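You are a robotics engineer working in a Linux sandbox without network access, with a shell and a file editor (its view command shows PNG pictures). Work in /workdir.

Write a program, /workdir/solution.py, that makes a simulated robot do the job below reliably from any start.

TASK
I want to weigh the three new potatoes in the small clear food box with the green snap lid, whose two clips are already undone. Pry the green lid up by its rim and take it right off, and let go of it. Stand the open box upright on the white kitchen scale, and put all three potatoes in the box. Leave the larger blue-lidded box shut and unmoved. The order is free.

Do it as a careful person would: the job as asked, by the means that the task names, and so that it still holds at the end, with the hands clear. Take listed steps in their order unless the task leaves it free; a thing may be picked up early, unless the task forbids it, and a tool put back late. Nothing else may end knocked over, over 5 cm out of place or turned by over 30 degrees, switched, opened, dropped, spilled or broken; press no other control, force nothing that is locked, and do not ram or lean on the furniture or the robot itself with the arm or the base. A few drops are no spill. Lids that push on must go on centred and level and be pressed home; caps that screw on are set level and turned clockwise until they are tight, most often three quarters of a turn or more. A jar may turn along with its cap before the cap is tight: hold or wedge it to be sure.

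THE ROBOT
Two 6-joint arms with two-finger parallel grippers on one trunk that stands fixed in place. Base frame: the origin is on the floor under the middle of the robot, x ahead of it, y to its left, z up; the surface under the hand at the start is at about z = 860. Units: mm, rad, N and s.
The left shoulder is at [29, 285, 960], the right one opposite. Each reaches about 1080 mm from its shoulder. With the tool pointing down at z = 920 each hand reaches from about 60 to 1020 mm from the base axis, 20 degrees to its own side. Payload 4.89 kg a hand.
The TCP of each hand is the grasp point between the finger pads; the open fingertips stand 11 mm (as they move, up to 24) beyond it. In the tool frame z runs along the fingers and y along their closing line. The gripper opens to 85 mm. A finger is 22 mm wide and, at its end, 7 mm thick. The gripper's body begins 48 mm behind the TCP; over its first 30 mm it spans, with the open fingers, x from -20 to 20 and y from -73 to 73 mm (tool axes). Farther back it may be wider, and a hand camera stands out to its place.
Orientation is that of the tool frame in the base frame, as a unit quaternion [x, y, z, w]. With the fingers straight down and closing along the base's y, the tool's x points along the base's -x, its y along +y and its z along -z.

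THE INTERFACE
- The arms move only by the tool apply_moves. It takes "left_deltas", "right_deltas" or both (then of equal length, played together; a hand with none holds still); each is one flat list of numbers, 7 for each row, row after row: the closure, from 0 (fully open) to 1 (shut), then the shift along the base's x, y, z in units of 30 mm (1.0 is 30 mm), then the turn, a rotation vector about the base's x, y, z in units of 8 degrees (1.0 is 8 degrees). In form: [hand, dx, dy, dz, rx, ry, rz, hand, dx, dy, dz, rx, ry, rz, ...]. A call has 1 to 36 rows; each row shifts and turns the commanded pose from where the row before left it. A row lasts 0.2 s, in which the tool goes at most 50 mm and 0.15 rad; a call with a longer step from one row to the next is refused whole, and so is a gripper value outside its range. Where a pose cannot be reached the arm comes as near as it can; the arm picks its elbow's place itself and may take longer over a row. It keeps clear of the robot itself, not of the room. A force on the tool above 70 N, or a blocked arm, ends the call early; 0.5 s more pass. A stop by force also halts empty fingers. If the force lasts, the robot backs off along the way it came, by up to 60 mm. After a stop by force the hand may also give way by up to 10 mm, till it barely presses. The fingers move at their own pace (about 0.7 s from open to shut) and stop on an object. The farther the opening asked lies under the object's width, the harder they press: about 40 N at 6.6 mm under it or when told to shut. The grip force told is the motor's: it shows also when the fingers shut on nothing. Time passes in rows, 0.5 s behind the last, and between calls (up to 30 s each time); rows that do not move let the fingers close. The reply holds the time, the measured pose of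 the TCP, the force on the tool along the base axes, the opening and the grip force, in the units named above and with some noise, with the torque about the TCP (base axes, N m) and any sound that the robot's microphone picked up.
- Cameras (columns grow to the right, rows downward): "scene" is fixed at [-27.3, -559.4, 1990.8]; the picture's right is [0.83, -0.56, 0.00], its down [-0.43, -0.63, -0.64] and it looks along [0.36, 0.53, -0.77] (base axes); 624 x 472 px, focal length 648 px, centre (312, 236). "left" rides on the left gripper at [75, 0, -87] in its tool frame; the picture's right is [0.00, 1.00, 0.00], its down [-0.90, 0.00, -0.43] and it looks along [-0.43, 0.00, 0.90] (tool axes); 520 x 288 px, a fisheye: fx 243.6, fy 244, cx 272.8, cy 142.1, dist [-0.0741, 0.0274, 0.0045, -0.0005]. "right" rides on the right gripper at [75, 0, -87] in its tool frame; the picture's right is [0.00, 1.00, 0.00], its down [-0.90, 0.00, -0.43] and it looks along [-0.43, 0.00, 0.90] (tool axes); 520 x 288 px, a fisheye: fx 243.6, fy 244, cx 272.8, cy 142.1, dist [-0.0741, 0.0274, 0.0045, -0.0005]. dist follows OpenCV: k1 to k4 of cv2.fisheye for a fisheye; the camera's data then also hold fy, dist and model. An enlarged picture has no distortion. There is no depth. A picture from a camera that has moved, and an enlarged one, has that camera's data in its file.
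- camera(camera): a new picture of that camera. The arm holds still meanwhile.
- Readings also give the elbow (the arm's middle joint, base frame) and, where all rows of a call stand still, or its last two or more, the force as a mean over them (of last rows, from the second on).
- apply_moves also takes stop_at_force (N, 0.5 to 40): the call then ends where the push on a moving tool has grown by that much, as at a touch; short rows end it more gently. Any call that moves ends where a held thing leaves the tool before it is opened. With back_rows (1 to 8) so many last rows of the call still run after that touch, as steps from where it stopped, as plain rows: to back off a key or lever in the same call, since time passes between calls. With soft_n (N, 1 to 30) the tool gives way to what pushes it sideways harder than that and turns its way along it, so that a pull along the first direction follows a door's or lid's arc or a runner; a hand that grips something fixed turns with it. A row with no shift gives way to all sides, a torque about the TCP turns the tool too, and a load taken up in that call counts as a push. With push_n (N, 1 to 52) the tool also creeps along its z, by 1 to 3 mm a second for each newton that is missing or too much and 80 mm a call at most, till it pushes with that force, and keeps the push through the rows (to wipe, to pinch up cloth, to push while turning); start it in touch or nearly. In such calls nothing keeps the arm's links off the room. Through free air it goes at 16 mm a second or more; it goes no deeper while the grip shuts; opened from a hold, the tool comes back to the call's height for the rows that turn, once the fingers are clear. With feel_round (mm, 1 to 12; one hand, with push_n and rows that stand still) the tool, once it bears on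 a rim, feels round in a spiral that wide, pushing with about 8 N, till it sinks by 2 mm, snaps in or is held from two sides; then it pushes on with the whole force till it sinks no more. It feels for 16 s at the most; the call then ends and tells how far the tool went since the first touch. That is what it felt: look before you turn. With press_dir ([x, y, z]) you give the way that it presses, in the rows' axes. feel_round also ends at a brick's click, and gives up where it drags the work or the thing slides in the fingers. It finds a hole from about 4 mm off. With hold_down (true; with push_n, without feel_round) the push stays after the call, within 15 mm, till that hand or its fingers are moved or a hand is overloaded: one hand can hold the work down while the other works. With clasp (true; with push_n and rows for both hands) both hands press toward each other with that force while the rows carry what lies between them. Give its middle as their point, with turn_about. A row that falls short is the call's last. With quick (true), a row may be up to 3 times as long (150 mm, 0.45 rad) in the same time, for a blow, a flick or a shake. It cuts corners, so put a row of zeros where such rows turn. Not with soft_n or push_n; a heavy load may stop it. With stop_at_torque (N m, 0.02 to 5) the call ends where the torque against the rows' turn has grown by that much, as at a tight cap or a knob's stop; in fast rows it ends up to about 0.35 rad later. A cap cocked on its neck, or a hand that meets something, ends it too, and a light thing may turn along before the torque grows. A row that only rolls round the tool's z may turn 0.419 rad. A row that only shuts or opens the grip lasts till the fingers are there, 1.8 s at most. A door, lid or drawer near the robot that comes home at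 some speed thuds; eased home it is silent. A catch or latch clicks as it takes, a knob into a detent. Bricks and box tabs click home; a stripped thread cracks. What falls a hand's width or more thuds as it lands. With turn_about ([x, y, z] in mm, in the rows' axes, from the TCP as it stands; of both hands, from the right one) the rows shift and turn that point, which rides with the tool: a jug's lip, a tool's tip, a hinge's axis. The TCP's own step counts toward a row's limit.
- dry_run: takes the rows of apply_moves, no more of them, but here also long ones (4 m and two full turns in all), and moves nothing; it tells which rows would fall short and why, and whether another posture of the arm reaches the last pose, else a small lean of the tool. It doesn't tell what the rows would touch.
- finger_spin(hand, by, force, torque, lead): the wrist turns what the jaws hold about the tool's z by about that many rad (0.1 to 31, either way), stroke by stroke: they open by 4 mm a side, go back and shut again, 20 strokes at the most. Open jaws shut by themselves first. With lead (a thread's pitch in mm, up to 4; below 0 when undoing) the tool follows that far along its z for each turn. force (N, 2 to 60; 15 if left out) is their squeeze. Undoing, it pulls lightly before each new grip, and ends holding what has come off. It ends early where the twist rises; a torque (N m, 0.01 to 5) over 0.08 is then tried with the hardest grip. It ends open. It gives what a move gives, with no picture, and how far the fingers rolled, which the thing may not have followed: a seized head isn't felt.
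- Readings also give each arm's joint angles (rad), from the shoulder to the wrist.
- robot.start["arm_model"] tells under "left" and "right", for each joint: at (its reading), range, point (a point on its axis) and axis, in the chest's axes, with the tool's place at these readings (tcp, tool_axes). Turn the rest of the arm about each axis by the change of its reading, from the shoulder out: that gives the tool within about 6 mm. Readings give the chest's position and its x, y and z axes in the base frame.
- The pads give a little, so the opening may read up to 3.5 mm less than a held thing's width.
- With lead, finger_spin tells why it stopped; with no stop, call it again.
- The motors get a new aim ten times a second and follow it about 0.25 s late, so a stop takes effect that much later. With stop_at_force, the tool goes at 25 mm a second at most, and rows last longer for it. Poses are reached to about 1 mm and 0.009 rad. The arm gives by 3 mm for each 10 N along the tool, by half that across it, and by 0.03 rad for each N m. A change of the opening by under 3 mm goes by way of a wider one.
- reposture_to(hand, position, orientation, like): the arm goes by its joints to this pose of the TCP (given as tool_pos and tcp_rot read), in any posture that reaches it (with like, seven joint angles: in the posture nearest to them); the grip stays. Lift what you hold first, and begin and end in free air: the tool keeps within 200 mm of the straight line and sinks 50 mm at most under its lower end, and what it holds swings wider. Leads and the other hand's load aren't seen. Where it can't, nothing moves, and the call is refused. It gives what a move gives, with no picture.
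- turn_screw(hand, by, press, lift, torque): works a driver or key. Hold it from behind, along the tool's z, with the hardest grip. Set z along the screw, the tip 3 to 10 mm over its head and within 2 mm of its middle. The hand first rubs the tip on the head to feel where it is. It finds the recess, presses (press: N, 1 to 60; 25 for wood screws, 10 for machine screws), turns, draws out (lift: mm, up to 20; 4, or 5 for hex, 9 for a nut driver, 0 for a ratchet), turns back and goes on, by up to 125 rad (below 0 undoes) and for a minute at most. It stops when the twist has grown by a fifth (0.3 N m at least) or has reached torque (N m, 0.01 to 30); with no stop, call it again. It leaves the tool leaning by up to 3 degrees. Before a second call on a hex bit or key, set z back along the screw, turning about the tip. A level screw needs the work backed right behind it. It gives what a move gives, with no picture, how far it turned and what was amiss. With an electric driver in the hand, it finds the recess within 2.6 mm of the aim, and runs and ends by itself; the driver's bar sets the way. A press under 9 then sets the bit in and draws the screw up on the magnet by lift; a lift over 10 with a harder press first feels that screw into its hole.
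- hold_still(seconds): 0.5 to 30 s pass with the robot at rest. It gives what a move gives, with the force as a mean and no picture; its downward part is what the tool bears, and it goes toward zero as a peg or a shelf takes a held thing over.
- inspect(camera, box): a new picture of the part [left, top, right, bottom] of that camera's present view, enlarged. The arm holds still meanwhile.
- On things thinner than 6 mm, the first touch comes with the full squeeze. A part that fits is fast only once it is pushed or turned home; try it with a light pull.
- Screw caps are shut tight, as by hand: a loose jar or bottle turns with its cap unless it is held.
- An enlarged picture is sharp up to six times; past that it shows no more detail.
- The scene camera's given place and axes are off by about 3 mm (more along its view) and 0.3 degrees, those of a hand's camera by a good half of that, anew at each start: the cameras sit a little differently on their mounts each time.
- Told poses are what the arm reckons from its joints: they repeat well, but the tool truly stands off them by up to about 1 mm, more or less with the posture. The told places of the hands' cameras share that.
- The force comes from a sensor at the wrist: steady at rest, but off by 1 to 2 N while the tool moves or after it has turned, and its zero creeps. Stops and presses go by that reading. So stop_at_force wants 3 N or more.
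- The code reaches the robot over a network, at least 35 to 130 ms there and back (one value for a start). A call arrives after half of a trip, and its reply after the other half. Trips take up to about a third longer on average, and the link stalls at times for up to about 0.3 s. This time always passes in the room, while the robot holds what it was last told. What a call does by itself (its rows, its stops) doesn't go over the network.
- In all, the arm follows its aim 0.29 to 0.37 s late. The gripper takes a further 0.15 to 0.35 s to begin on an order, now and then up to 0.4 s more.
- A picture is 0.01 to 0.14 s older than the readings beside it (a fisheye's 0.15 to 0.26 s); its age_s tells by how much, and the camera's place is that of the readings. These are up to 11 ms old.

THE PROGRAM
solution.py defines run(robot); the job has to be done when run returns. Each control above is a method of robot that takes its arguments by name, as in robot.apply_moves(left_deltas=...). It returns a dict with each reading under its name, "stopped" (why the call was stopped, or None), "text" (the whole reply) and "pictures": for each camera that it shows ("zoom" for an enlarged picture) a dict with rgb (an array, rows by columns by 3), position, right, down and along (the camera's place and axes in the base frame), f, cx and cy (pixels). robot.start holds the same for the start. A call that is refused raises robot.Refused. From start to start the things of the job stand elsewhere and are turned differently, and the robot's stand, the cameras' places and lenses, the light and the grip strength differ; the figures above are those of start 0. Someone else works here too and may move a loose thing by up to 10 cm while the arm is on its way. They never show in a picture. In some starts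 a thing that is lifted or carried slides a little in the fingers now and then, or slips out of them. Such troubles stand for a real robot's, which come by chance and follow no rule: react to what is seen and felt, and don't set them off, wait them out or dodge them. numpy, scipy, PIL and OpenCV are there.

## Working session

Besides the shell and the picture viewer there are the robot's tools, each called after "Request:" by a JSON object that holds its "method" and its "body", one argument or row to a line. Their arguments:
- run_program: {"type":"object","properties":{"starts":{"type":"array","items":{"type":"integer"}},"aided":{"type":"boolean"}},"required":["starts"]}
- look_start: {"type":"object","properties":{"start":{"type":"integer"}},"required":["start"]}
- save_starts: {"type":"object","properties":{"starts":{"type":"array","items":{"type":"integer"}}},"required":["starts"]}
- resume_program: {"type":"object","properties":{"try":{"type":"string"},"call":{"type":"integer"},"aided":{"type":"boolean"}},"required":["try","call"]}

Start 0 reads:
clock: 0.0
left_tool_pos: [430.4, 198.7, 1236.5]
left_tcp_rot: [0.001, 1.0, 0.0, -0.001]
left_ft_force: [0.0, 0.0, 0.0]
left_wrist_torque: [0.0, 0.0, 0.0]
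left_grip_width: 85.3
left_grip_force: 0.0
left_joint angles: [0.222, -0.162, 0.0, 1.478, 1.314, 1.571, 0.222]
left_elbow: [-9.0, 428.1, 1379.1]
right_tool_pos: [526.0, -193.7, 1199.3]
right_tcp_rot: [0.0, 1.0, 0.0, 0.0]
right_ft_force: [0.0, 0.0, 0.0]
right_wrist_torque: [0.0, 0.0, 0.0]
right_grip_width: 85.3
right_grip_force: 0.0
right_joint angles: [0.19, 0.03, 0.0, 1.396, 1.426, 1.571, 0.192]
right_elbow: [71.2, -411.2, 1385.1]
chest position: [-0.3, 0.1, 960.0]
chest axes: [[1.0, -0.0004, 0.0], [0.0004, 1.0, 0.0], [0.0, 0.0, 1.0]]
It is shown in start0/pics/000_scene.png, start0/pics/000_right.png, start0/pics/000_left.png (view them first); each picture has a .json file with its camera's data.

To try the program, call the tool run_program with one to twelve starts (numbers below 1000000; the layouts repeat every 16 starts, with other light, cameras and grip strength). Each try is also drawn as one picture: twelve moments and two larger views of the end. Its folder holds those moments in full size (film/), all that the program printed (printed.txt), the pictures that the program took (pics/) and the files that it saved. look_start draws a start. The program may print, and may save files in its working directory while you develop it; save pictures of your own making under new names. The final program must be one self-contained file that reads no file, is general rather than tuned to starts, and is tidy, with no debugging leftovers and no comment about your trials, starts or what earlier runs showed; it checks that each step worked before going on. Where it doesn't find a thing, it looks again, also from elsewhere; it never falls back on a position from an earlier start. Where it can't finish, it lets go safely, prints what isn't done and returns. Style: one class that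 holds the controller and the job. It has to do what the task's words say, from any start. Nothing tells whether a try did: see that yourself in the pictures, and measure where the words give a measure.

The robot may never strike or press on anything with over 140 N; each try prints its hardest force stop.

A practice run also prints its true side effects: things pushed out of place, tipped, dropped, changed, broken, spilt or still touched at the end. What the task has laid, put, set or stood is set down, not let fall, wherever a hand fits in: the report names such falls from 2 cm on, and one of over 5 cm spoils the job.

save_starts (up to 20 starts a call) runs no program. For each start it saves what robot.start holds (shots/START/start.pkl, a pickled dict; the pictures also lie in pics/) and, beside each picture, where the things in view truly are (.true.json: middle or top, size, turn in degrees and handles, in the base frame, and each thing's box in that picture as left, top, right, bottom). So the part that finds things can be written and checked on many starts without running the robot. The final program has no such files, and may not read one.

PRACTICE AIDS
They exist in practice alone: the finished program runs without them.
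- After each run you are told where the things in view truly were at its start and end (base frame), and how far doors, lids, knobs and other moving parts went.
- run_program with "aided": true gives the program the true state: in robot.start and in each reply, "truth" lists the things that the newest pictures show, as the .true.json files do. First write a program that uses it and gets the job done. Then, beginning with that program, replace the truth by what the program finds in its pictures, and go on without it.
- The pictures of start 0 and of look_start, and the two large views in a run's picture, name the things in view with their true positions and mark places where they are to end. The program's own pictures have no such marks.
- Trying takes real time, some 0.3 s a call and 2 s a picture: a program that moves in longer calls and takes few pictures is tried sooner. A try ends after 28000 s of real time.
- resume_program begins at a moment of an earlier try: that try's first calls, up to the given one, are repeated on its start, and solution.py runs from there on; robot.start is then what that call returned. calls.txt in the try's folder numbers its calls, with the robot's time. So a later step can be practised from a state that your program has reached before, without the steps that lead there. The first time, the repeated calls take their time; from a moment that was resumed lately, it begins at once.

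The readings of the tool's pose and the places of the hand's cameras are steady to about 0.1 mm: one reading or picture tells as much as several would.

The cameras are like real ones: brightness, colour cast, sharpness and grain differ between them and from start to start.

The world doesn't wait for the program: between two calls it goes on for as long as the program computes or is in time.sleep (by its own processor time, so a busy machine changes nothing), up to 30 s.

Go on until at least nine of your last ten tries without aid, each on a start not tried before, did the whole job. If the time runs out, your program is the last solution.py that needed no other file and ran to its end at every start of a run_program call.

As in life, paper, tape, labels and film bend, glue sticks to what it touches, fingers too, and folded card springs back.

```bash
cd /workdir; ls -laR . | head -50; cat start0/pics/*.json; nproc; python3 -c "import cv2, scipy; print(cv2.__version__, scipy.__version__)"
```

```text
.:
total 16
drwxr-xr-x  4 agent agent 4096 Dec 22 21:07 .
drwxr-xr-x 22 root  root  4096 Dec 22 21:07 ..
drwxr-xr-x  2 agent agent 4096 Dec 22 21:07 pics
drwxr-xr-x  3 agent agent 4096 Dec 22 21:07 start0

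./pics:
total 8
drwxr-xr-x 2 agent agent 4096 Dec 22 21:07 .
drwxr-xr-x 4 agent agent 4096 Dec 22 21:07 ..

./start0:
total 12
drwxr-xr-x 3 agent agent 4096 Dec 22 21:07 .
drwxr-xr-x 4 agent agent 4096 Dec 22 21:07 ..
drwxr-xr-x 2 agent agent 4096 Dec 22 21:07 pics

./start0/pics:
total 932
drwxr-xr-x 2 agent agent   4096 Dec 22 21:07 .
drwxr-xr-x 3 agent agent   4096 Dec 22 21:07 ..
-rw-r--r-- 1 agent agent    270 Jan  1  1970 000_left.json
-rw-r--r-- 1 agent agent 217054 Jan  1  1970 000_left.png
-rw-r--r-- 1 agent agent    269 Jan  1  1970 000_right.json
-rw-r--r-- 1 agent agent 221367 Jan  1  1970 000_right.png
-rw-r--r-- 1 agent agent    197 Jan  1  1970 000_scene.json
-rw-r--r-- 1 agent agent 487695 Jan  1  1970 000_scene.png
{"position": [354.7, 198.8, 1324.7], "right": [0.0003, 1.0, -0.0003], "down": [0.9033, -0.0001, 0.429], "along": [0.429, -0.0004, -0.9033], "f": 243.6, "cx": 272.8, "cy": 142.1, "fy": 244.0, "dist": [-0.0741, 0.0274, 0.0045, -0.0005], "model": "fisheye", "age_s": 0.209}{"position": [449.9, -192.8, 1286.6], "right": [-0.0001, 1.0, -0.0003], "down": [0.9028, 0.0001, 0.43], "along": [0.43, -0.0002, -0.9028], "f": 243.6, "cx": 272.8, "cy": 142.1, "fy": 244.0, "dist": [-0.0741, 0.0274, 0.0045, -0.0005], "model": "fisheye", "age_s": 0.204}{"position": [-27.3, -559.4, 1990.8], "right": [0.8263, -0.5633, 0.0], "down": [-0.4313, -0.6327, -0.6432], "along": [0.3623, 0.5315, -0.7657], "f": 648.4, "cx": 312.0, "cy": 236.0, "age_s": 0.075}2
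4.12.0 1.16.1
```

View /workdir/start0/pics/000_scene.png

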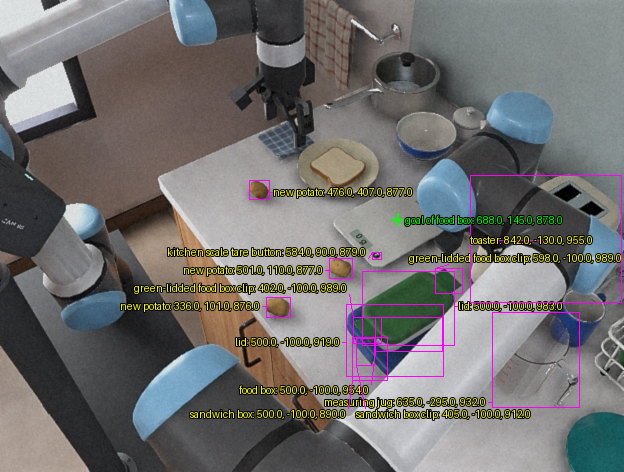

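View /workdir/start0/pics/000_right.png

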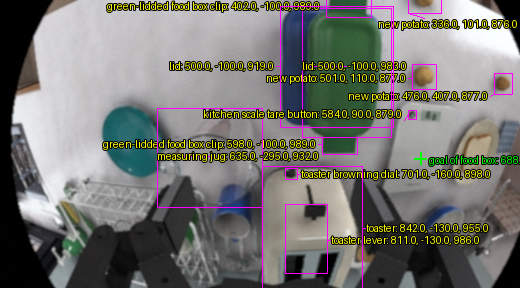

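View /workdir/start0/pics/000_left.png

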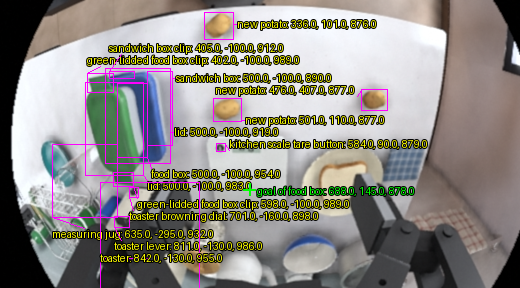

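Request:
{"method": "save_starts", "body": {
  "starts": [0,1,2,3,4,5,6,7,8,9,10,11,12,13,14,15]
}}

```text
shots/0: start.pkl, pics/000_scene.true.json, pics/000_right.true.json, pics/000_left.true.json
shots/1: start.pkl, pics/000_scene.true.json, pics/000_right.true.json, pics/000_left.true.json
shots/2: start.pkl, pics/000_scene.true.json, pics/000_right.true.json, pics/000_left.true.json
shots/3: start.pkl, pics/000_scene.true.json, pics/000_right.true.json, pics/000_left.true.json
shots/4: start.pkl, pics/000_scene.true.json, pics/000_right.true.json, pics/000_left.true.json
shots/5: start.pkl, pics/000_scene.true.json, pics/000_right.true.json, pics/000_left.true.json
shots/6: start.pkl, pics/000_scene.true.json, pics/000_right.true.json, pics/000_left.true.json
shots/7: start.pkl, pics/000_scene.true.json, pics/000_right.true.json, pics/000_left.true.json
shots/8: start.pkl, pics/000_scene.true.json, pics/000_right.true.json, pics/000_left.true.json
shots/9: start.pkl, pics/000_scene.true.json, pics/000_right.true.json, pics/000_left.true.json
shots/10: start.pkl, pics/000_scene.true.json, pics/000_right.true.json, pics/000_left.true.json
shots/11: start.pkl, pics/000_scene.true.json, pics/000_right.true.json, pics/000_left.true.json
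shots/12: start.pkl, pics/000_scene.true.json, pics/000_right.true.json, pics/000_left.true.json
shots/13: start.pkl, pics/000_scene.true.json, pics/000_right.true.json, pics/000_left.true.json
shots/14: start.pkl, pics/000_scene.true.json, pics/000_right.true.json, pics/000_left.true.json
shots/15: start.pkl, pics/000_scene.true.json, pics/000_right.true.json, pics/000_left.true.json
```

```bash
cd /workdir; ls -R shots/0; cat shots/0/pics/000_scene.true.json; echo; python3 -c "
import pickle
d=pickle.load(open('shots/0/start.pkl','rb'))
for k,v in d.items():
    if k=='pictures':
        for c,p in v.items(): print(c,{a:(b if a!='rgb' else b.shape) for a,b in p.items()})
    else: print(k,v)
"
```

```text
shots/0:
pics
start.pkl

shots/0/pics:
000_left.json
000_left.png
000_left.true.json
000_right.json
000_right.png
000_right.true.json
000_scene.json
000_scene.png
000_scene.true.json
{"time_s": 0.0, "things": [{"name": "food box", "centre": [500.0, -100.0, 954.0], "size": [162.0, 90.0, 61.0], "yaw": 180.0, "tilt": 0, "foot_top_z": [924.0, 985.0], "box": [375, 317, 442, 351]}, {"name": "kitchen scale pan", "top": [688.0, 145.0, 878.0], "size": [146.0, 140.0], "yaw": -90.0}, {"name": "new potato", "centre": [501.0, 110.0, 877.0], "size": [51.0, 40.0, 33.0], "yaw": -65.0, "tilt": 0, "foot_top_z": [860.0, 893.0], "box": [329, 258, 352, 278]}, {"name": "new potato", "centre": [476.0, 407.0, 877.0], "size": [51.0, 40.0, 34.0], "yaw": 112.0, "tilt": 0, "foot_top_z": [860.0, 894.0], "box": [249, 180, 269, 199]}, {"name": "new potato", "centre": [336.0, 101.0, 876.0], "size": [52.0, 39.0, 33.0], "yaw": -57.0, "tilt": 0, "foot_top_z": [860.0, 893.0], "box": [266, 297, 290, 317]}, {"name": "lid", "centre": [500.0, -100.0, 983.0], "size": [170.0, 98.0, 17.0], "yaw": 180.0, "tilt":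 0, "foot_top_z": [975.0, 992.0], "box": [362, 271, 454, 345]}, {"name": "green-lidded food box clip", "centre": [598.0, -100.0, 989.0], "handles": [[606.0, -100.0, 992.0]], "moves": "turns", "axis": [0.0, -1.0, 0.0], "pivot": [586.0, -100.0, 988.0], "now": 100.0, "shut_open": [0.0, 100.0], "box": [435, 268, 462, 293]}, {"name": "green-lidded food box clip", "centre": [402.0, -100.0, 989.0], "handles": [[394.0, -100.0, 992.0]], "moves": "turns", "axis": [0.0, 1.0, 0.0], "pivot": [414.0, -100.0, 988.0], "now": 100.0, "shut_open": [0.0, 100.0], "box": [353, 317, 381, 343]}, {"name": "lid", "centre": [500.0, -100.0, 919.0], "size": [190.0, 160.0, 17.0], "yaw": 180.0, "tilt": 0, "foot_top_z": [911.0, 928.0], "box": [346, 304, 443, 376]}, {"name": "measuring jug", "centre": [635.0, -295.0, 932.0], "size": [173.0, 120.0, 145.0], "yaw": -90.0, "tilt": 0, "foot_top_z": [860.0, 1005.0], "handles": [[635.0, -376.0, 940.0]], "box": [492, 312, 579, 407]}, {"name": "sandwich box clip", "centre": [405.0, -100.0, 912.0], "handles": [[403.0, -100.0, 904.0]], "moves": "turns", "axis": [0.0, 1.0, 0.0], "pivot": [404.0, -100.0, 924.0], "now": 0.0, "shut_open": [0.0, 100.0], "box": [356, 338, 374, 365]}, {"name": "sandwich box", "centre": [500.0, -100.0, 890.0], "size": [182.0, 152.0, 61.0], "yaw": 180.0, "tilt": 0, "foot_top_z": [860.0, 921.0], "box": [352, 337, 387, 380]}, {"name": "toaster browning dial", "centre": [701.0, -160.0, 898.0], "handles": [[701.0, -160.0, 898.0]], "moves": "turns", "axis": [1.0, 0.0, 0.0], "pivot": [707.0, -160.0, 898.0], "now": 100.0, "shut_open": [0.0, 250.0]}, {"name": "toaster lever", "centre": [811.0, -130.0, 986.0], "handles": [[692.0, -130.0, 1023.0]], "moves": "slides", "axis": [0.0, 0.0, -1.0], "now": -0.0, "shut_open": [0.0, 76.0]}, {"name": "kitchen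 scale tare button", "centre": [584.0, 90.0, 879.0], "handles": [[584.0, 90.0, 881.0]], "moves": "slides", "axis": [0.0, 0.0, -1.0], "now": -0.0, "shut_open": [0.0, 2.0], "box": [372, 252, 381, 259]}, {"name": "toaster", "centre": [842.0, -130.0, 955.0], "size": [170.0, 270.0, 190.0], "yaw": -90.0, "tilt": 0, "foot_top_z": [860.0, 1050.0], "box": [470, 175, 621, 302]}]}
stopped None
text clock: 0.0
left_tool_pos: [430.4, 198.7, 1236.5]
left_tcp_rot: [0.001, 1.0, 0.0, -0.001]
left_ft_force: [0.0, 0.0, 0.0]
left_wrist_torque: [0.0, 0.0, 0.0]
left_grip_width: 85.3
left_grip_force: 0.0
left_joint angles: [0.222, -0.162, 0.0, 1.478, 1.314, 1.571, 0.222]
left_elbow: [-9.0, 428.1, 1379.1]
right_tool_pos: [526.0, -193.7, 1199.3]
right_tcp_rot: [0.0, 1.0, 0.0, 0.0]
right_ft_force: [0.0, 0.0, 0.0]
right_wrist_torque: [0.0, 0.0, 0.0]
right_grip_width: 85.3
right_grip_force: 0.0
right_joint angles: [0.19, 0.03, 0.0, 1.396, 1.426, 1.571, 0.192]
right_elbow: [71.2, -411.2, 1385.1]
chest position: [-0.3, 0.1, 960.0]
chest axes: [[1.0, -0.0004, 0.0], [0.0004, 1.0, 0.0], [0.0, 0.0, 1.0]]
clock 0.0
left_tool_pos [430.4, 198.7, 1236.5]
left_tcp_rot [0.001, 1.0, 0.0, -0.001]
left_ft_force [0.0, 0.0, 0.0]
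left_wrist_torque [0.0, 0.0, 0.0]
left_grip_width 85.3
left_grip_force 0.0
left_joint angles [0.222, -0.162, 0.0, 1.478, 1.314, 1.571, 0.222]
left_elbow [-9.0, 428.1, 1379.1]
right_tool_pos [526.0, -193.7, 1199.3]
right_tcp_rot [0.0, 1.0, 0.0, 0.0]
right_ft_force [0.0, 0.0, 0.0]
right_wrist_torque [0.0, 0.0, 0.0]
right_grip_width 85.3
right_grip_force 0.0
right_joint angles [0.19, 0.03, 0.0, 1.396, 1.426, 1.571, 0.192]
right_elbow [71.2, -411.2, 1385.1]
chest position [-0.3, 0.1, 960.0]
chest axes [[1.0, -0.0004, 0.0], [0.0004, 1.0, 0.0], [0.0, 0.0, 1.0]]
scene {'position': array([ -27.3, -559.4, 1990.8]), 'right': array([ 0.8263, -0.5633,  0.    ]), 'down': array([-0.4313, -0.6327, -0.6432]), 'along': array([ 0.3623,  0.5315, -0.7657]), 'f': 648.4, 'cx': 312.0, 'cy': 236.0, 'age_s': 0.075, 'rgb': (472, 624, 3)}
right {'position': array([ 449.9, -192.8, 1286.6]), 'right': array([-1.e-04,  1.e+00, -3.e-04]), 'down': array([9.028e-01, 1.000e-04, 4.300e-01]), 'along': array([ 4.300e-01, -2.000e-04, -9.028e-01]), 'f': 243.6, 'cx': 272.8, 'cy': 142.1, 'fy': 244.0, 'dist': array([-0.0741,  0.0274,  0.0045, -0.0005]), 'model': 'fisheye', 'age_s': 0.204, 'rgb': (288, 520, 3)}
left {'position': array([ 354.7,  198.8, 1324.7]), 'right': array([ 3.e-04,  1.e+00, -3.e-04]), 'down': array([ 9.033e-01, -1.000e-04,  4.290e-01]), 'along': array([ 4.290e-01, -4.000e-04, -9.033e-01]), 'f': 243.6, 'cx': 272.8, 'cy': 142.1, 'fy': 244.0, 'dist': array([-0.0741,  0.0274,  0.0045, -0.0005]), 'model': 'fisheye', 'age_s': 0.209, 'rgb': (288, 520, 3)}
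arm_model {'left': {'at': [0.22235, -0.16284, 0.0, 1.47742, 1.31336, 1.5708, 0.22131], 'range': [[-2.96706, 2.96706], [-1.65806, 1.95477], [0.0, 0.0], [0.03491, 2.86234], [-1.15192, 4.76475], [-2.96706, 2.96706], [-3.05433, 3.05433]], 'point': [[60.0, 420.0, 0.0], [29.6, 285.4, 0.0], [29.6, 285.4, 0.0], [-8.7, 428.4, 419.4], [361.1, 344.8, 518.7], [333.1, 220.9, 518.7], [430.6, 198.9, 418.6]], 'axis': [[0.0, 0.0, -1.0], [0.2205, 0.9754, 0.0], [0.0, 0.0, 0.0], [0.2205, 0.9754, 0.0], [-0.2205, -0.9754, 0.0], [0.9754, -0.2205, -0.0012], [0.0012, -0.0002, 1.0]], 'slides': [False, False, False, False, False, False, False], 'tcp': [430.4, 198.9, 276.5], 'tool_axes': [[-1.0, 0.001, 0.0012], [0.001, 1.0, 0.0002], [-0.0012, 0.0002, -1.0]]}, 'right': {'at': [0.19094, 0.03019, 0.0, 1.39557, 1.42558, 1.5708, 0.19111], 'range': [[-2.96706, 2.96706], [-1.65806, 1.95477], [0.0, 0.0], [0.03491, 2.86234], [-1.15192, 4.76475], [-2.96706, 2.96706], [-3.05433, 3.05433]], 'point': [[60.0, -420.0, 0.0], [33.8, -284.5, 0.0], [33.8, -284.5, 0.0], [71.3, -410.7, 424.8], [452.1, -337.1, 481.5], [428.0, -212.4, 481.5], [526.2, -193.4, 381.4]], 'axis': [[0.0, 0.0, 1.0], [-0.1897, 0.9818, 0.0], [0.0, 0.0, 0.0], [-0.1897, 0.9818, 0.0], [0.1897, -0.9818, 0.0], [-0.9818, -0.1897, 0.0001], [-0.0001, 0.0, -1.0]], 'slides': [False, False, False, False, False, False, False], 'tcp': [526.2, -193.4, 239.4], 'tool_axes': [[-1.0, 0.0003, 0.0001], [0.0003, 1.0, 0.0], [-0.0001, 0.0, -1.0]]}}
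```

```bash
cd /workdir; cat > dump.py <<'E'
import json,pickle,numpy as np,cv2,sys
for s in range(16):
    d=pickle.load(open(f'shots/{s}/start.pkl','rb'))
    print('==',s,d['left_tool_pos'],d['right_tool_pos'],d['chest position'],d['pictures']['scene']['position'],d['pictures']['scene']['f'])
    seen={}
    for c in ('scene','left','right'):
        for t in json.load(open(f'shots/{s}/pics/000_{c}.true.json'))['things']:
            k=(t['name'],tuple(t.get('centre',t.get('top'))))
            seen[k]=t
    for k,t in sorted(seen.items()):
        if 'clip' in k[0] or 'toaster ' in k[0]: continue
        print('  ',k,t.get('size'),t.get('yaw'),t.get('foot_top_z'))
for g in range(4):
    ims=[pickle.load(open(f'shots/{s}/start.pkl','rb'))['pictures']['scene']['rgb'] for s in range(4*g,4*g+4)]
    im=np.vstack([np.hstack(ims[:2]),np.hstack(ims[2:])])
    cv2.imwrite(f'/tmp/m{g}.png',cv2.resize(im[:,:,::-1],None,fx=1.4,fy=1.4,interpolation=cv2.INTER_CUBIC))
E
python3 dump.py
```

```text
== 0 [430.4, 198.7, 1236.5] [526.0, -193.7, 1199.3] [-0.3, 0.1, 960.0] [ -27.3 -559.4 1990.8] 648.4
   ('food box', (500.0, -100.0, 954.0)) [162.0, 90.0, 61.0] 180.0 [924.0, 985.0]
   ('kitchen scale pan', (688.0, 145.0, 878.0)) [146.0, 140.0] -90.0 None
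   ('kitchen scale tare button', (584.0, 90.0, 879.0)) None None None
   ('lid', (500.0, -100.0, 919.0)) [190.0, 160.0, 17.0] 180.0 [911.0, 928.0]
   ('lid', (500.0, -100.0, 983.0)) [170.0, 98.0, 17.0] 180.0 [975.0, 992.0]
   ('measuring jug', (635.0, -295.0, 932.0)) [173.0, 120.0, 145.0] -90.0 [860.0, 1005.0]
   ('new potato', (336.0, 101.0, 876.0)) [52.0, 39.0, 33.0] -57.0 [860.0, 893.0]
   ('new potato', (476.0, 407.0, 877.0)) [51.0, 40.0, 34.0] 112.0 [860.0, 894.0]
   ('new potato', (501.0, 110.0, 877.0)) [51.0, 40.0, 33.0] -65.0 [860.0, 893.0]
   ('sandwich box', (500.0, -100.0, 890.0)) [182.0, 152.0, 61.0] 180.0 [860.0, 921.0]
   ('toaster', (842.0, -130.0, 955.0)) [170.0, 270.0, 190.0] -90.0 [860.0, 1050.0]
== 1 [385.1, 47.7, 1281.4] [439.4, -347.7, 1255.6] [0.1, 0.0, 959.7] [ 744.2 -343.8 1801.3] 648.4
   ('food box', (411.0, -178.0, 954.0)) [162.0, 90.0, 61.0] 173.0 [924.0, 985.0]
   ('kitchen scale pan', (588.0, 45.0, 878.0)) [146.0, 140.0] -90.0 None
   ('kitchen scale tare button', (484.0, -10.0, 879.0)) None None None
   ('lid', (402.0, -200.0, 919.0)) [190.0, 160.0, 17.0] 180.0 [911.0, 928.0]
   ('lid', (411.0, -178.0, 983.0)) [170.0, 98.0, 17.0] 173.0 [975.0, 992.0]
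   ('measuring jug', (535.0, -395.0, 932.0)) [173.0, 120.0, 145.0] -90.0 [860.0, 1005.0]
   ('new potato', (252.0, -100.0, 877.0)) [51.0, 40.0, 33.0] -18.0 [860.0, 893.0]
   ('new potato', (292.0, -3.0, 876.0)) [52.0, 39.0, 33.0] -159.0 [860.0, 893.0]
   ('new potato', (294.0, 227.0, 877.0)) [51.0, 40.0, 34.0] 71.0 [860.0, 894.0]
   ('sandwich box', (402.0, -200.0, 890.0)) [182.0, 152.0, 61.0] 180.0 [860.0, 921.0]
== 2 [362.6, 137.7, 1296.7] [505.7, -241.4, 1202.1] [-0.0, 0.0, 959.9] [ 252.8 -675.  1519.4] 648.4
   ('food box', (450.0, -200.0, 954.0)) [162.0, 90.0, 61.0] 180.0 [924.0, 985.0]
   ('kitchen scale pan', (638.0, 45.0, 878.0)) [146.0, 140.0] -90.0 None
   ('lid', (450.0, -200.0, 919.0)) [190.0, 160.0, 17.0] 180.0 [911.0, 928.0]
   ('lid', (450.0, -200.0, 983.0)) [170.0, 98.0, 17.0] 180.0 [975.0, 992.0]
   ('measuring jug', (585.0, -395.0, 932.0)) [173.0, 120.0, 145.0] -90.0 [860.0, 1005.0]
   ('new potato', (274.0, 226.0, 877.0)) [51.0, 40.0, 34.0] -45.0 [860.0, 894.0]
   ('new potato', (275.0, 83.0, 877.0)) [51.0, 40.0, 33.0] -151.0 [860.0, 893.0]
   ('new potato', (430.0, 156.0, 876.0)) [52.0, 39.0, 33.0] -151.0 [860.0, 893.0]
   ('sandwich box', (450.0, -200.0, 890.0)) [182.0, 152.0, 61.0] 180.0 [860.0, 921.0]
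   ('toaster', (792.0, -230.0, 955.0)) [170.0, 270.0, 190.0] -90.0 [860.0, 1050.0]
== 3 [483.4, 283.7, 1251.6] [348.0, -170.6, 1297.7] [0.1, 0.1, 960.0] [ 901.9  621.3 1569.8] 453.9
   ('bread plate', (680.0, 365.0, 870.0)) [200.0, 197.0, 20.0] 180.0 [860.0, 880.0]
   ('food box', (500.0, -100.0, 954.0)) [162.0, 90.0, 61.0] -180.0 [924.0, 985.0]
   ('kitchen scale', (670.0, 145.0, 869.0)) [170.0, 220.0, 18.0] -90.0 [860.0, 878.0]
   ('kitchen scale pan', (688.0, 145.0, 878.0)) [146.0, 140.0] -90.0 None
   ('kitchen scale tare button', (584.0, 90.0, 879.0)) None None None
   ('lid', (500.0, -100.0, 919.0)) [190.0, 160.0, 17.0] -180.0 [911.0, 928.0]
   ('lid', (500.0, -100.0, 983.0)) [170.0, 98.0, 17.0] -180.0 [975.0, 992.0]
   ('new potato', (348.0, -73.0, 877.0)) [51.0, 40.0, 33.0] 27.0 [860.0, 893.0]
   ('new potato', (410.0, 300.0, 876.0)) [52.0, 39.0, 33.0] -163.0 [860.0, 893.0]
   ('new potato', (463.0, 189.0, 877.0)) [51.0, 40.0, 34.0] 57.0 [860.0, 894.0]
   ('sandwich box', (500.0, -100.0, 890.0)) [182.0, 152.0, 61.0] -180.0 [860.0, 921.0]
   ('slice of bread', (680.0, 366.0, 873.0)) None None None
== 4 [503.0, 245.0, 1211.8] [374.7, -101.5, 1301.5] [0.0, 0.2, 960.1] [ 708.7 -964.3 1696.6] 648.4
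   ('bread plate', (680.0, 365.0, 870.0)) [200.0, 197.0, 20.0] 180.0 [860.0, 880.0]
   ('food box', (500.0, -100.0, 928.0)) [130.0, 58.0] 180.0 None
   ('food box', (500.0, -100.0, 954.0)) [162.0, 90.0, 61.0] 180.0 [924.0, 985.0]
   ('kitchen scale', (670.0, 145.0, 869.0)) [170.0, 220.0, 18.0] -90.0 [860.0, 878.0]
   ('kitchen scale pan', (688.0, 145.0, 878.0)) [146.0, 140.0] -90.0 None
   ('kitchen scale tare button', (584.0, 90.0, 879.0)) None None None
   ('lid', (500.0, -100.0, 919.0)) [190.0, 160.0, 17.0] 180.0 [911.0, 928.0]
   ('lid', (500.0, -100.0, 983.0)) [170.0, 98.0, 17.0] 180.0 [975.0, 992.0]
   ('new potato', (332.0, 252.0, 876.0)) [52.0, 39.0, 33.0] -146.0 [860.0, 893.0]
   ('new potato', (358.0, -68.0, 877.0)) [51.0, 40.0, 33.0] -123.0 [860.0, 893.0]
   ('new potato', (436.0, 256.0, 877.0)) [51.0, 40.0, 34.0] 95.0 [860.0, 894.0]
   ('sandwich box', (500.0, -100.0, 890.0)) [182.0, 152.0, 61.0] 180.0 [860.0, 921.0]
   ('slice of bread', (680.0, 366.0, 873.0)) None None None
== 5 [426.3, 207.7, 1239.2] [371.5, -113.0, 1251.5] [-0.1, -0.1, 960.0] [ 741.4 -773.1 1863. ] 648.4
   ('bread plate', (580.0, 315.0, 870.0)) [200.0, 197.0, 20.0] 180.0 [860.0, 880.0]
   ('food box', (400.0, -150.0, 954.0)) [162.0, 90.0, 61.0] -180.0 [924.0, 985.0]
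   ('kitchen scale', (570.0, 95.0, 869.0)) [170.0, 220.0, 18.0] -90.0 [860.0, 878.0]
   ('kitchen scale pan', (588.0, 95.0, 878.0)) [146.0, 140.0] -90.0 None
   ('kitchen scale tare button', (484.0, 40.0, 879.0)) None None None
   ('lid', (400.0, -150.0, 919.0)) [190.0, 160.0, 17.0] -180.0 [911.0, 928.0]
   ('lid', (400.0, -150.0, 983.0)) [170.0, 98.0, 17.0] -180.0 [975.0, 992.0]
   ('new potato', (299.0, 131.0, 876.0)) [52.0, 39.0, 33.0] -158.0 [860.0, 893.0]
   ('new potato', (313.0, 269.0, 877.0)) [51.0, 40.0, 34.0] -134.0 [860.0, 894.0]
   ('new potato', (408.0, 250.0, 877.0)) [51.0, 40.0, 33.0] 40.0 [860.0, 893.0]
   ('sandwich box', (400.0, -150.0, 890.0)) [182.0, 152.0, 61.0] -180.0 [860.0, 921.0]
   ('slice of bread', (580.0, 316.0, 873.0)) None None None
== 6 [553.6, 269.5, 1203.7] [441.7, -172.0, 1251.4] [0.1, 0.1, 960.0] [ 149.8 -596.3 1508.4] 648.4
   ('bread plate', (680.0, 315.0, 870.0)) [200.0, 197.0, 20.0] 180.0 [860.0, 880.0]
   ('food box', (500.0, -150.0, 928.0)) [130.0, 58.0] 180.0 None
   ('food box', (500.0, -150.0, 954.0)) [162.0, 90.0, 61.0] 180.0 [924.0, 985.0]
   ('kitchen scale', (670.0, 95.0, 869.0)) [170.0, 220.0, 18.0] -90.0 [860.0, 878.0]
   ('kitchen scale pan', (688.0, 95.0, 878.0)) [146.0, 140.0] -90.0 None
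   ('lid', (500.0, -150.0, 919.0)) [190.0, 160.0, 17.0] 180.0 [911.0, 928.0]
   ('lid', (500.0, -150.0, 983.0)) [170.0, 98.0, 17.0] 180.0 [975.0, 992.0]
   ('new potato', (329.0, 121.0, 876.0)) [52.0, 39.0, 33.0] -34.0 [860.0, 893.0]
   ('new potato', (433.0, 377.0, 877.0)) [51.0, 40.0, 34.0] 67.0 [860.0, 894.0]
   ('new potato', (489.0, 161.0, 877.0)) [51.0, 40.0, 33.0] -24.0 [860.0, 893.0]
   ('sandwich box', (500.0, -150.0, 890.0)) [182.0, 152.0, 61.0] 180.0 [860.0, 921.0]
   ('slice of bread', (680.0, 316.0, 873.0)) None None None
== 7 [432.9, 193.9, 1253.5] [378.9, -84.5, 1296.0] [0.1, -0.2, 959.8] [ 794.3 -850.1 1764.9] 648.4
   ('food box', (500.0, -100.0, 954.0)) [162.0, 90.0, 61.0] 180.0 [924.0, 985.0]
   ('kitchen scale pan', (688.0, 145.0, 878.0)) [146.0, 140.0] -90.0 None
   ('kitchen scale tare button', (584.0, 90.0, 879.0)) None None None
   ('lid', (500.0, -100.0, 919.0)) [190.0, 160.0, 17.0] 180.0 [911.0, 928.0]
   ('lid', (500.0, -100.0, 983.0)) [170.0, 98.0, 17.0] 180.0 [975.0, 992.0]
   ('new potato', (324.0, 200.0, 876.0)) [52.0, 39.0, 33.0] -15.0 [860.0, 893.0]
   ('new potato', (423.0, 162.0, 877.0)) [51.0, 40.0, 33.0] 37.0 [860.0, 893.0]
   ('new potato', (510.0, 322.0, 877.0)) [51.0, 40.0, 34.0] -172.0 [860.0, 894.0]
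   ('sandwich box', (500.0, -100.0, 890.0)) [182.0, 152.0, 61.0] 180.0 [860.0, 921.0]
== 8 [503.0, 247.0, 1205.6] [503.4, -246.0, 1235.5] [0.1, 0.1, 960.0] [ 461.8 -735.2 1509.2] 648.4
   ('food box', (400.0, -100.0, 928.0)) [130.0, 58.0] -180.0 None
   ('food box', (400.0, -100.0, 954.0)) [162.0, 90.0, 61.0] -180.0 [924.0, 985.0]
   ('kitchen scale', (570.0, 145.0, 869.0)) [170.0, 220.0, 18.0] -90.0 [860.0, 878.0]
   ('kitchen scale pan', (588.0, 145.0, 878.0)) [146.0, 140.0] -90.0 None
   ('lid', (400.0, -100.0, 919.0)) [190.0, 160.0, 17.0] -180.0 [911.0, 928.0]
   ('lid', (400.0, -100.0, 983.0)) [170.0, 98.0, 17.0] -180.0 [975.0, 992.0]
   ('measuring jug', (535.0, -295.0, 932.0)) [173.0, 120.0, 145.0] -90.0 [860.0, 1005.0]
   ('new potato', (236.0, 165.0, 877.0)) [51.0, 40.0, 34.0] -40.0 [860.0, 894.0]
   ('new potato', (242.0, -27.0, 877.0)) [51.0, 40.0, 33.0] 144.0 [860.0, 893.0]
   ('new potato', (383.0, 230.0, 876.0)) [52.0, 39.0, 33.0] -103.0 [860.0, 893.0]
   ('slice of bread', (580.0, 366.0, 873.0)) None None None
== 9 [377.5, 89.3, 1276.2] [336.1, -194.2, 1305.0] [0.2, 0.1, 960.0] [ 522.4 -500.6 1753.4] 648.4
   ('food box', (500.0, -200.0, 954.0)) [162.0, 90.0, 61.0] -180.0 [924.0, 985.0]
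   ('kitchen scale pan', (688.0, 45.0, 878.0)) [146.0, 140.0] -90.0 None
   ('lid', (500.0, -200.0, 919.0)) [190.0, 160.0, 17.0] -180.0 [911.0, 928.0]
   ('lid', (500.0, -200.0, 983.0)) [170.0, 98.0, 17.0] -180.0 [975.0, 992.0]
   ('new potato', (343.0, 198.0, 876.0)) [52.0, 39.0, 33.0] -5.0 [860.0, 893.0]
   ('new potato', (401.0, 296.0, 877.0)) [51.0, 40.0, 34.0] -163.0 [860.0, 894.0]
   ('new potato', (472.0, -64.0, 877.0)) [51.0, 40.0, 33.0] 135.0 [860.0, 893.0]
== 10 [367.6, 125.6, 1294.8] [403.3, -249.9, 1294.2] [0.2, 0.0, 960.2] [ 708.8  889.  1836. ] 648.4
   ('food box', (500.0, -150.0, 954.0)) [162.0, 90.0, 61.0] 180.0 [924.0, 985.0]
   ('kitchen scale pan', (688.0, 95.0, 878.0)) [146.0, 140.0] -90.0 None
   ('lid', (500.0, -150.0, 919.0)) [190.0, 160.0, 17.0] 180.0 [911.0, 928.0]
   ('lid', (500.0, -150.0, 983.0)) [170.0, 98.0, 17.0] 180.0 [975.0, 992.0]
   ('measuring jug', (635.0, -345.0, 932.0)) [173.0, 120.0, 145.0] -90.0 [860.0, 1005.0]
   ('new potato', (362.0, -73.0, 877.0)) [51.0, 40.0, 33.0] -169.0 [860.0, 893.0]
   ('new potato', (393.0, 218.0, 877.0)) [51.0, 40.0, 34.0] -146.0 [860.0, 894.0]
   ('new potato', (509.0, 74.0, 876.0)) [52.0, 39.0, 33.0] -83.0 [860.0, 893.0]
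   ('sandwich box', (500.0, -150.0, 890.0)) [182.0, 152.0, 61.0] 180.0 [860.0, 921.0]
== 11 [421.7, 216.9, 1283.2] [452.3, -143.3, 1211.7] [0.1, 0.0, 960.1] [ 837.4  104.  1773.4] 474.4
   ('food box', (400.0, -150.0, 954.0)) [162.0, 90.0, 61.0] -180.0 [924.0, 985.0]
   ('kitchen scale pan', (588.0, 95.0, 878.0)) [146.0, 140.0] -90.0 None
   ('lid', (400.0, -150.0, 919.0)) [190.0, 160.0, 17.0] -180.0 [911.0, 928.0]
   ('lid', (400.0, -150.0, 983.0)) [170.0, 98.0, 17.0] -180.0 [975.0, 992.0]
   ('measuring jug', (535.0, -345.0, 932.0)) [173.0, 120.0, 145.0] -90.0 [860.0, 1005.0]
   ('new potato', (283.0, 346.0, 877.0)) [51.0, 40.0, 34.0] 65.0 [860.0, 894.0]
   ('new potato', (301.0, 47.0, 876.0)) [52.0, 39.0, 33.0] -21.0 [860.0, 893.0]
   ('new potato', (389.0, 175.0, 877.0)) [51.0, 40.0, 33.0] -30.0 [860.0, 893.0]
   ('rice jar lid', (735.0, -25.0, 1002.0)) [96.0, 96.0, 36.0] 180.0 [984.0, 1020.0]
   ('sandwich box', (400.0, -150.0, 890.0)) [182.0, 152.0, 61.0] -180.0 [860.0, 921.0]
== 12 [365.0, 131.5, 1268.1] [361.0, -143.3, 1265.8] [-0.2, 0.0, 959.9] [ 458.4 -470.3 1712.2] 608.5
   ('food box', (500.0, -150.0, 954.0)) [162.0, 90.0, 61.0] -180.0 [924.0, 985.0]
   ('kitchen scale pan', (688.0, 95.0, 878.0)) [146.0, 140.0] -90.0 None
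   ('lid', (500.0, -150.0, 919.0)) [190.0, 160.0, 17.0] -180.0 [911.0, 928.0]
   ('lid', (500.0, -150.0, 983.0)) [170.0, 98.0, 17.0] -180.0 [975.0, 992.0]
   ('new potato', (343.0, -78.0, 877.0)) [51.0, 40.0, 34.0] 127.0 [860.0, 894.0]
   ('new potato', (478.0, 276.0, 876.0)) [52.0, 39.0, 33.0] -55.0 [860.0, 893.0]
   ('new potato', (481.0, 28.0, 877.0)) [51.0, 40.0, 33.0] 97.0 [860.0, 893.0]
   ('sandwich box', (500.0, -150.0, 890.0)) [182.0, 152.0, 61.0] -180.0 [860.0, 921.0]
== 13 [367.3, 124.4, 1294.0] [542.0, -338.6, 1222.1] [-0.0, -0.0, 960.2] [ 787.2  390.7 1732.1] 473.5
   ('food box', (500.0, -200.0, 954.0)) [162.0, 90.0, 61.0] 180.0 [924.0, 985.0]
   ('kitchen scale pan', (688.0, 45.0, 878.0)) [146.0, 140.0] -90.0 None
   ('lid', (500.0, -200.0, 919.0)) [190.0, 160.0, 17.0] 180.0 [911.0, 928.0]
   ('lid', (500.0, -200.0, 983.0)) [170.0, 98.0, 17.0] 180.0 [975.0, 992.0]
   ('measuring jug', (635.0, -395.0, 932.0)) [173.0, 120.0, 145.0] -90.0 [860.0, 1005.0]
   ('mug', (810.0, -375.0, 907.0)) [116.0, 78.0, 95.0] 0.0 [860.0, 955.0]
   ('new potato', (412.0, 193.0, 877.0)) [51.0, 40.0, 34.0] -37.0 [860.0, 894.0]
   ('new potato', (443.0, -7.0, 877.0)) [51.0, 40.0, 33.0] -150.0 [860.0, 893.0]
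   ('new potato', (638.0, -130.0, 876.0)) [52.0, 39.0, 33.0] -126.0 [860.0, 893.0]
   ('sandwich box', (500.0, -200.0, 890.0)) [182.0, 152.0, 61.0] 180.0 [860.0, 921.0]
== 14 [370.6, 116.5, 1296.1] [400.7, -253.4, 1289.8] [0.1, -0.1, 959.9] [ 841.4  612.1 2028.7] 648.4
   ('food box', (500.0, -200.0, 954.0)) [162.0, 90.0, 61.0] 180.0 [924.0, 985.0]
   ('kitchen scale pan', (688.0, 45.0, 878.0)) [146.0, 140.0] -90.0 None
   ('lid', (500.0, -200.0, 919.0)) [190.0, 160.0, 17.0] 180.0 [911.0, 928.0]
   ('lid', (500.0, -200.0, 983.0)) [170.0, 98.0, 17.0] 180.0 [975.0, 992.0]
   ('new potato', (374.0, 37.0, 877.0)) [51.0, 40.0, 33.0] -30.0 [860.0, 893.0]
   ('new potato', (441.0, 200.0, 876.0)) [52.0, 39.0, 33.0] -168.0 [860.0, 893.0]
   ('new potato', (513.0, 162.0, 877.0)) [51.0, 40.0, 34.0] 71.0 [860.0, 894.0]
   ('sandwich box', (500.0, -200.0, 890.0)) [182.0, 152.0, 61.0] 180.0 [860.0, 921.0]
== 15 [485.2, 281.9, 1232.6] [440.8, -174.7, 1258.3] [-0.0, 0.0, 959.8] [ 691.7  656.9 1638.3] 517.6
   ('bread plate', (580.0, 315.0, 870.0)) [200.0, 197.0, 20.0] 180.0 [860.0, 880.0]
   ('food box', (400.0, -150.0, 928.0)) [130.0, 58.0] 180.0 None
   ('food box', (400.0, -150.0, 954.0)) [162.0, 90.0, 61.0] 180.0 [924.0, 985.0]
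   ('kitchen scale pan', (588.0, 95.0, 878.0)) [146.0, 140.0] -90.0 None
   ('lid', (400.0, -150.0, 919.0)) [190.0, 160.0, 17.0] 180.0 [911.0, 928.0]
   ('lid', (400.0, -150.0, 983.0)) [170.0, 98.0, 17.0] 180.0 [975.0, 992.0]
   ('measuring jug', (535.0, -345.0, 932.0)) [173.0, 120.0, 145.0] -90.0 [860.0, 1005.0]
   ('new potato', (234.0, 120.0, 877.0)) [51.0, 40.0, 33.0] -77.0 [860.0, 893.0]
   ('new potato', (350.0, 335.0, 877.0)) [51.0, 40.0, 34.0] -103.0 [860.0, 894.0]
   ('new potato', (372.0, 200.0, 876.0)) [52.0, 39.0, 33.0] 96.0 [860.0, 893.0]
   ('sandwich box', (400.0, -150.0, 890.0)) [182.0, 152.0, 61.0] 180.0 [860.0, 921.0]
   ('slice of bread', (580.0, 316.0, 873.0)) None None None
```

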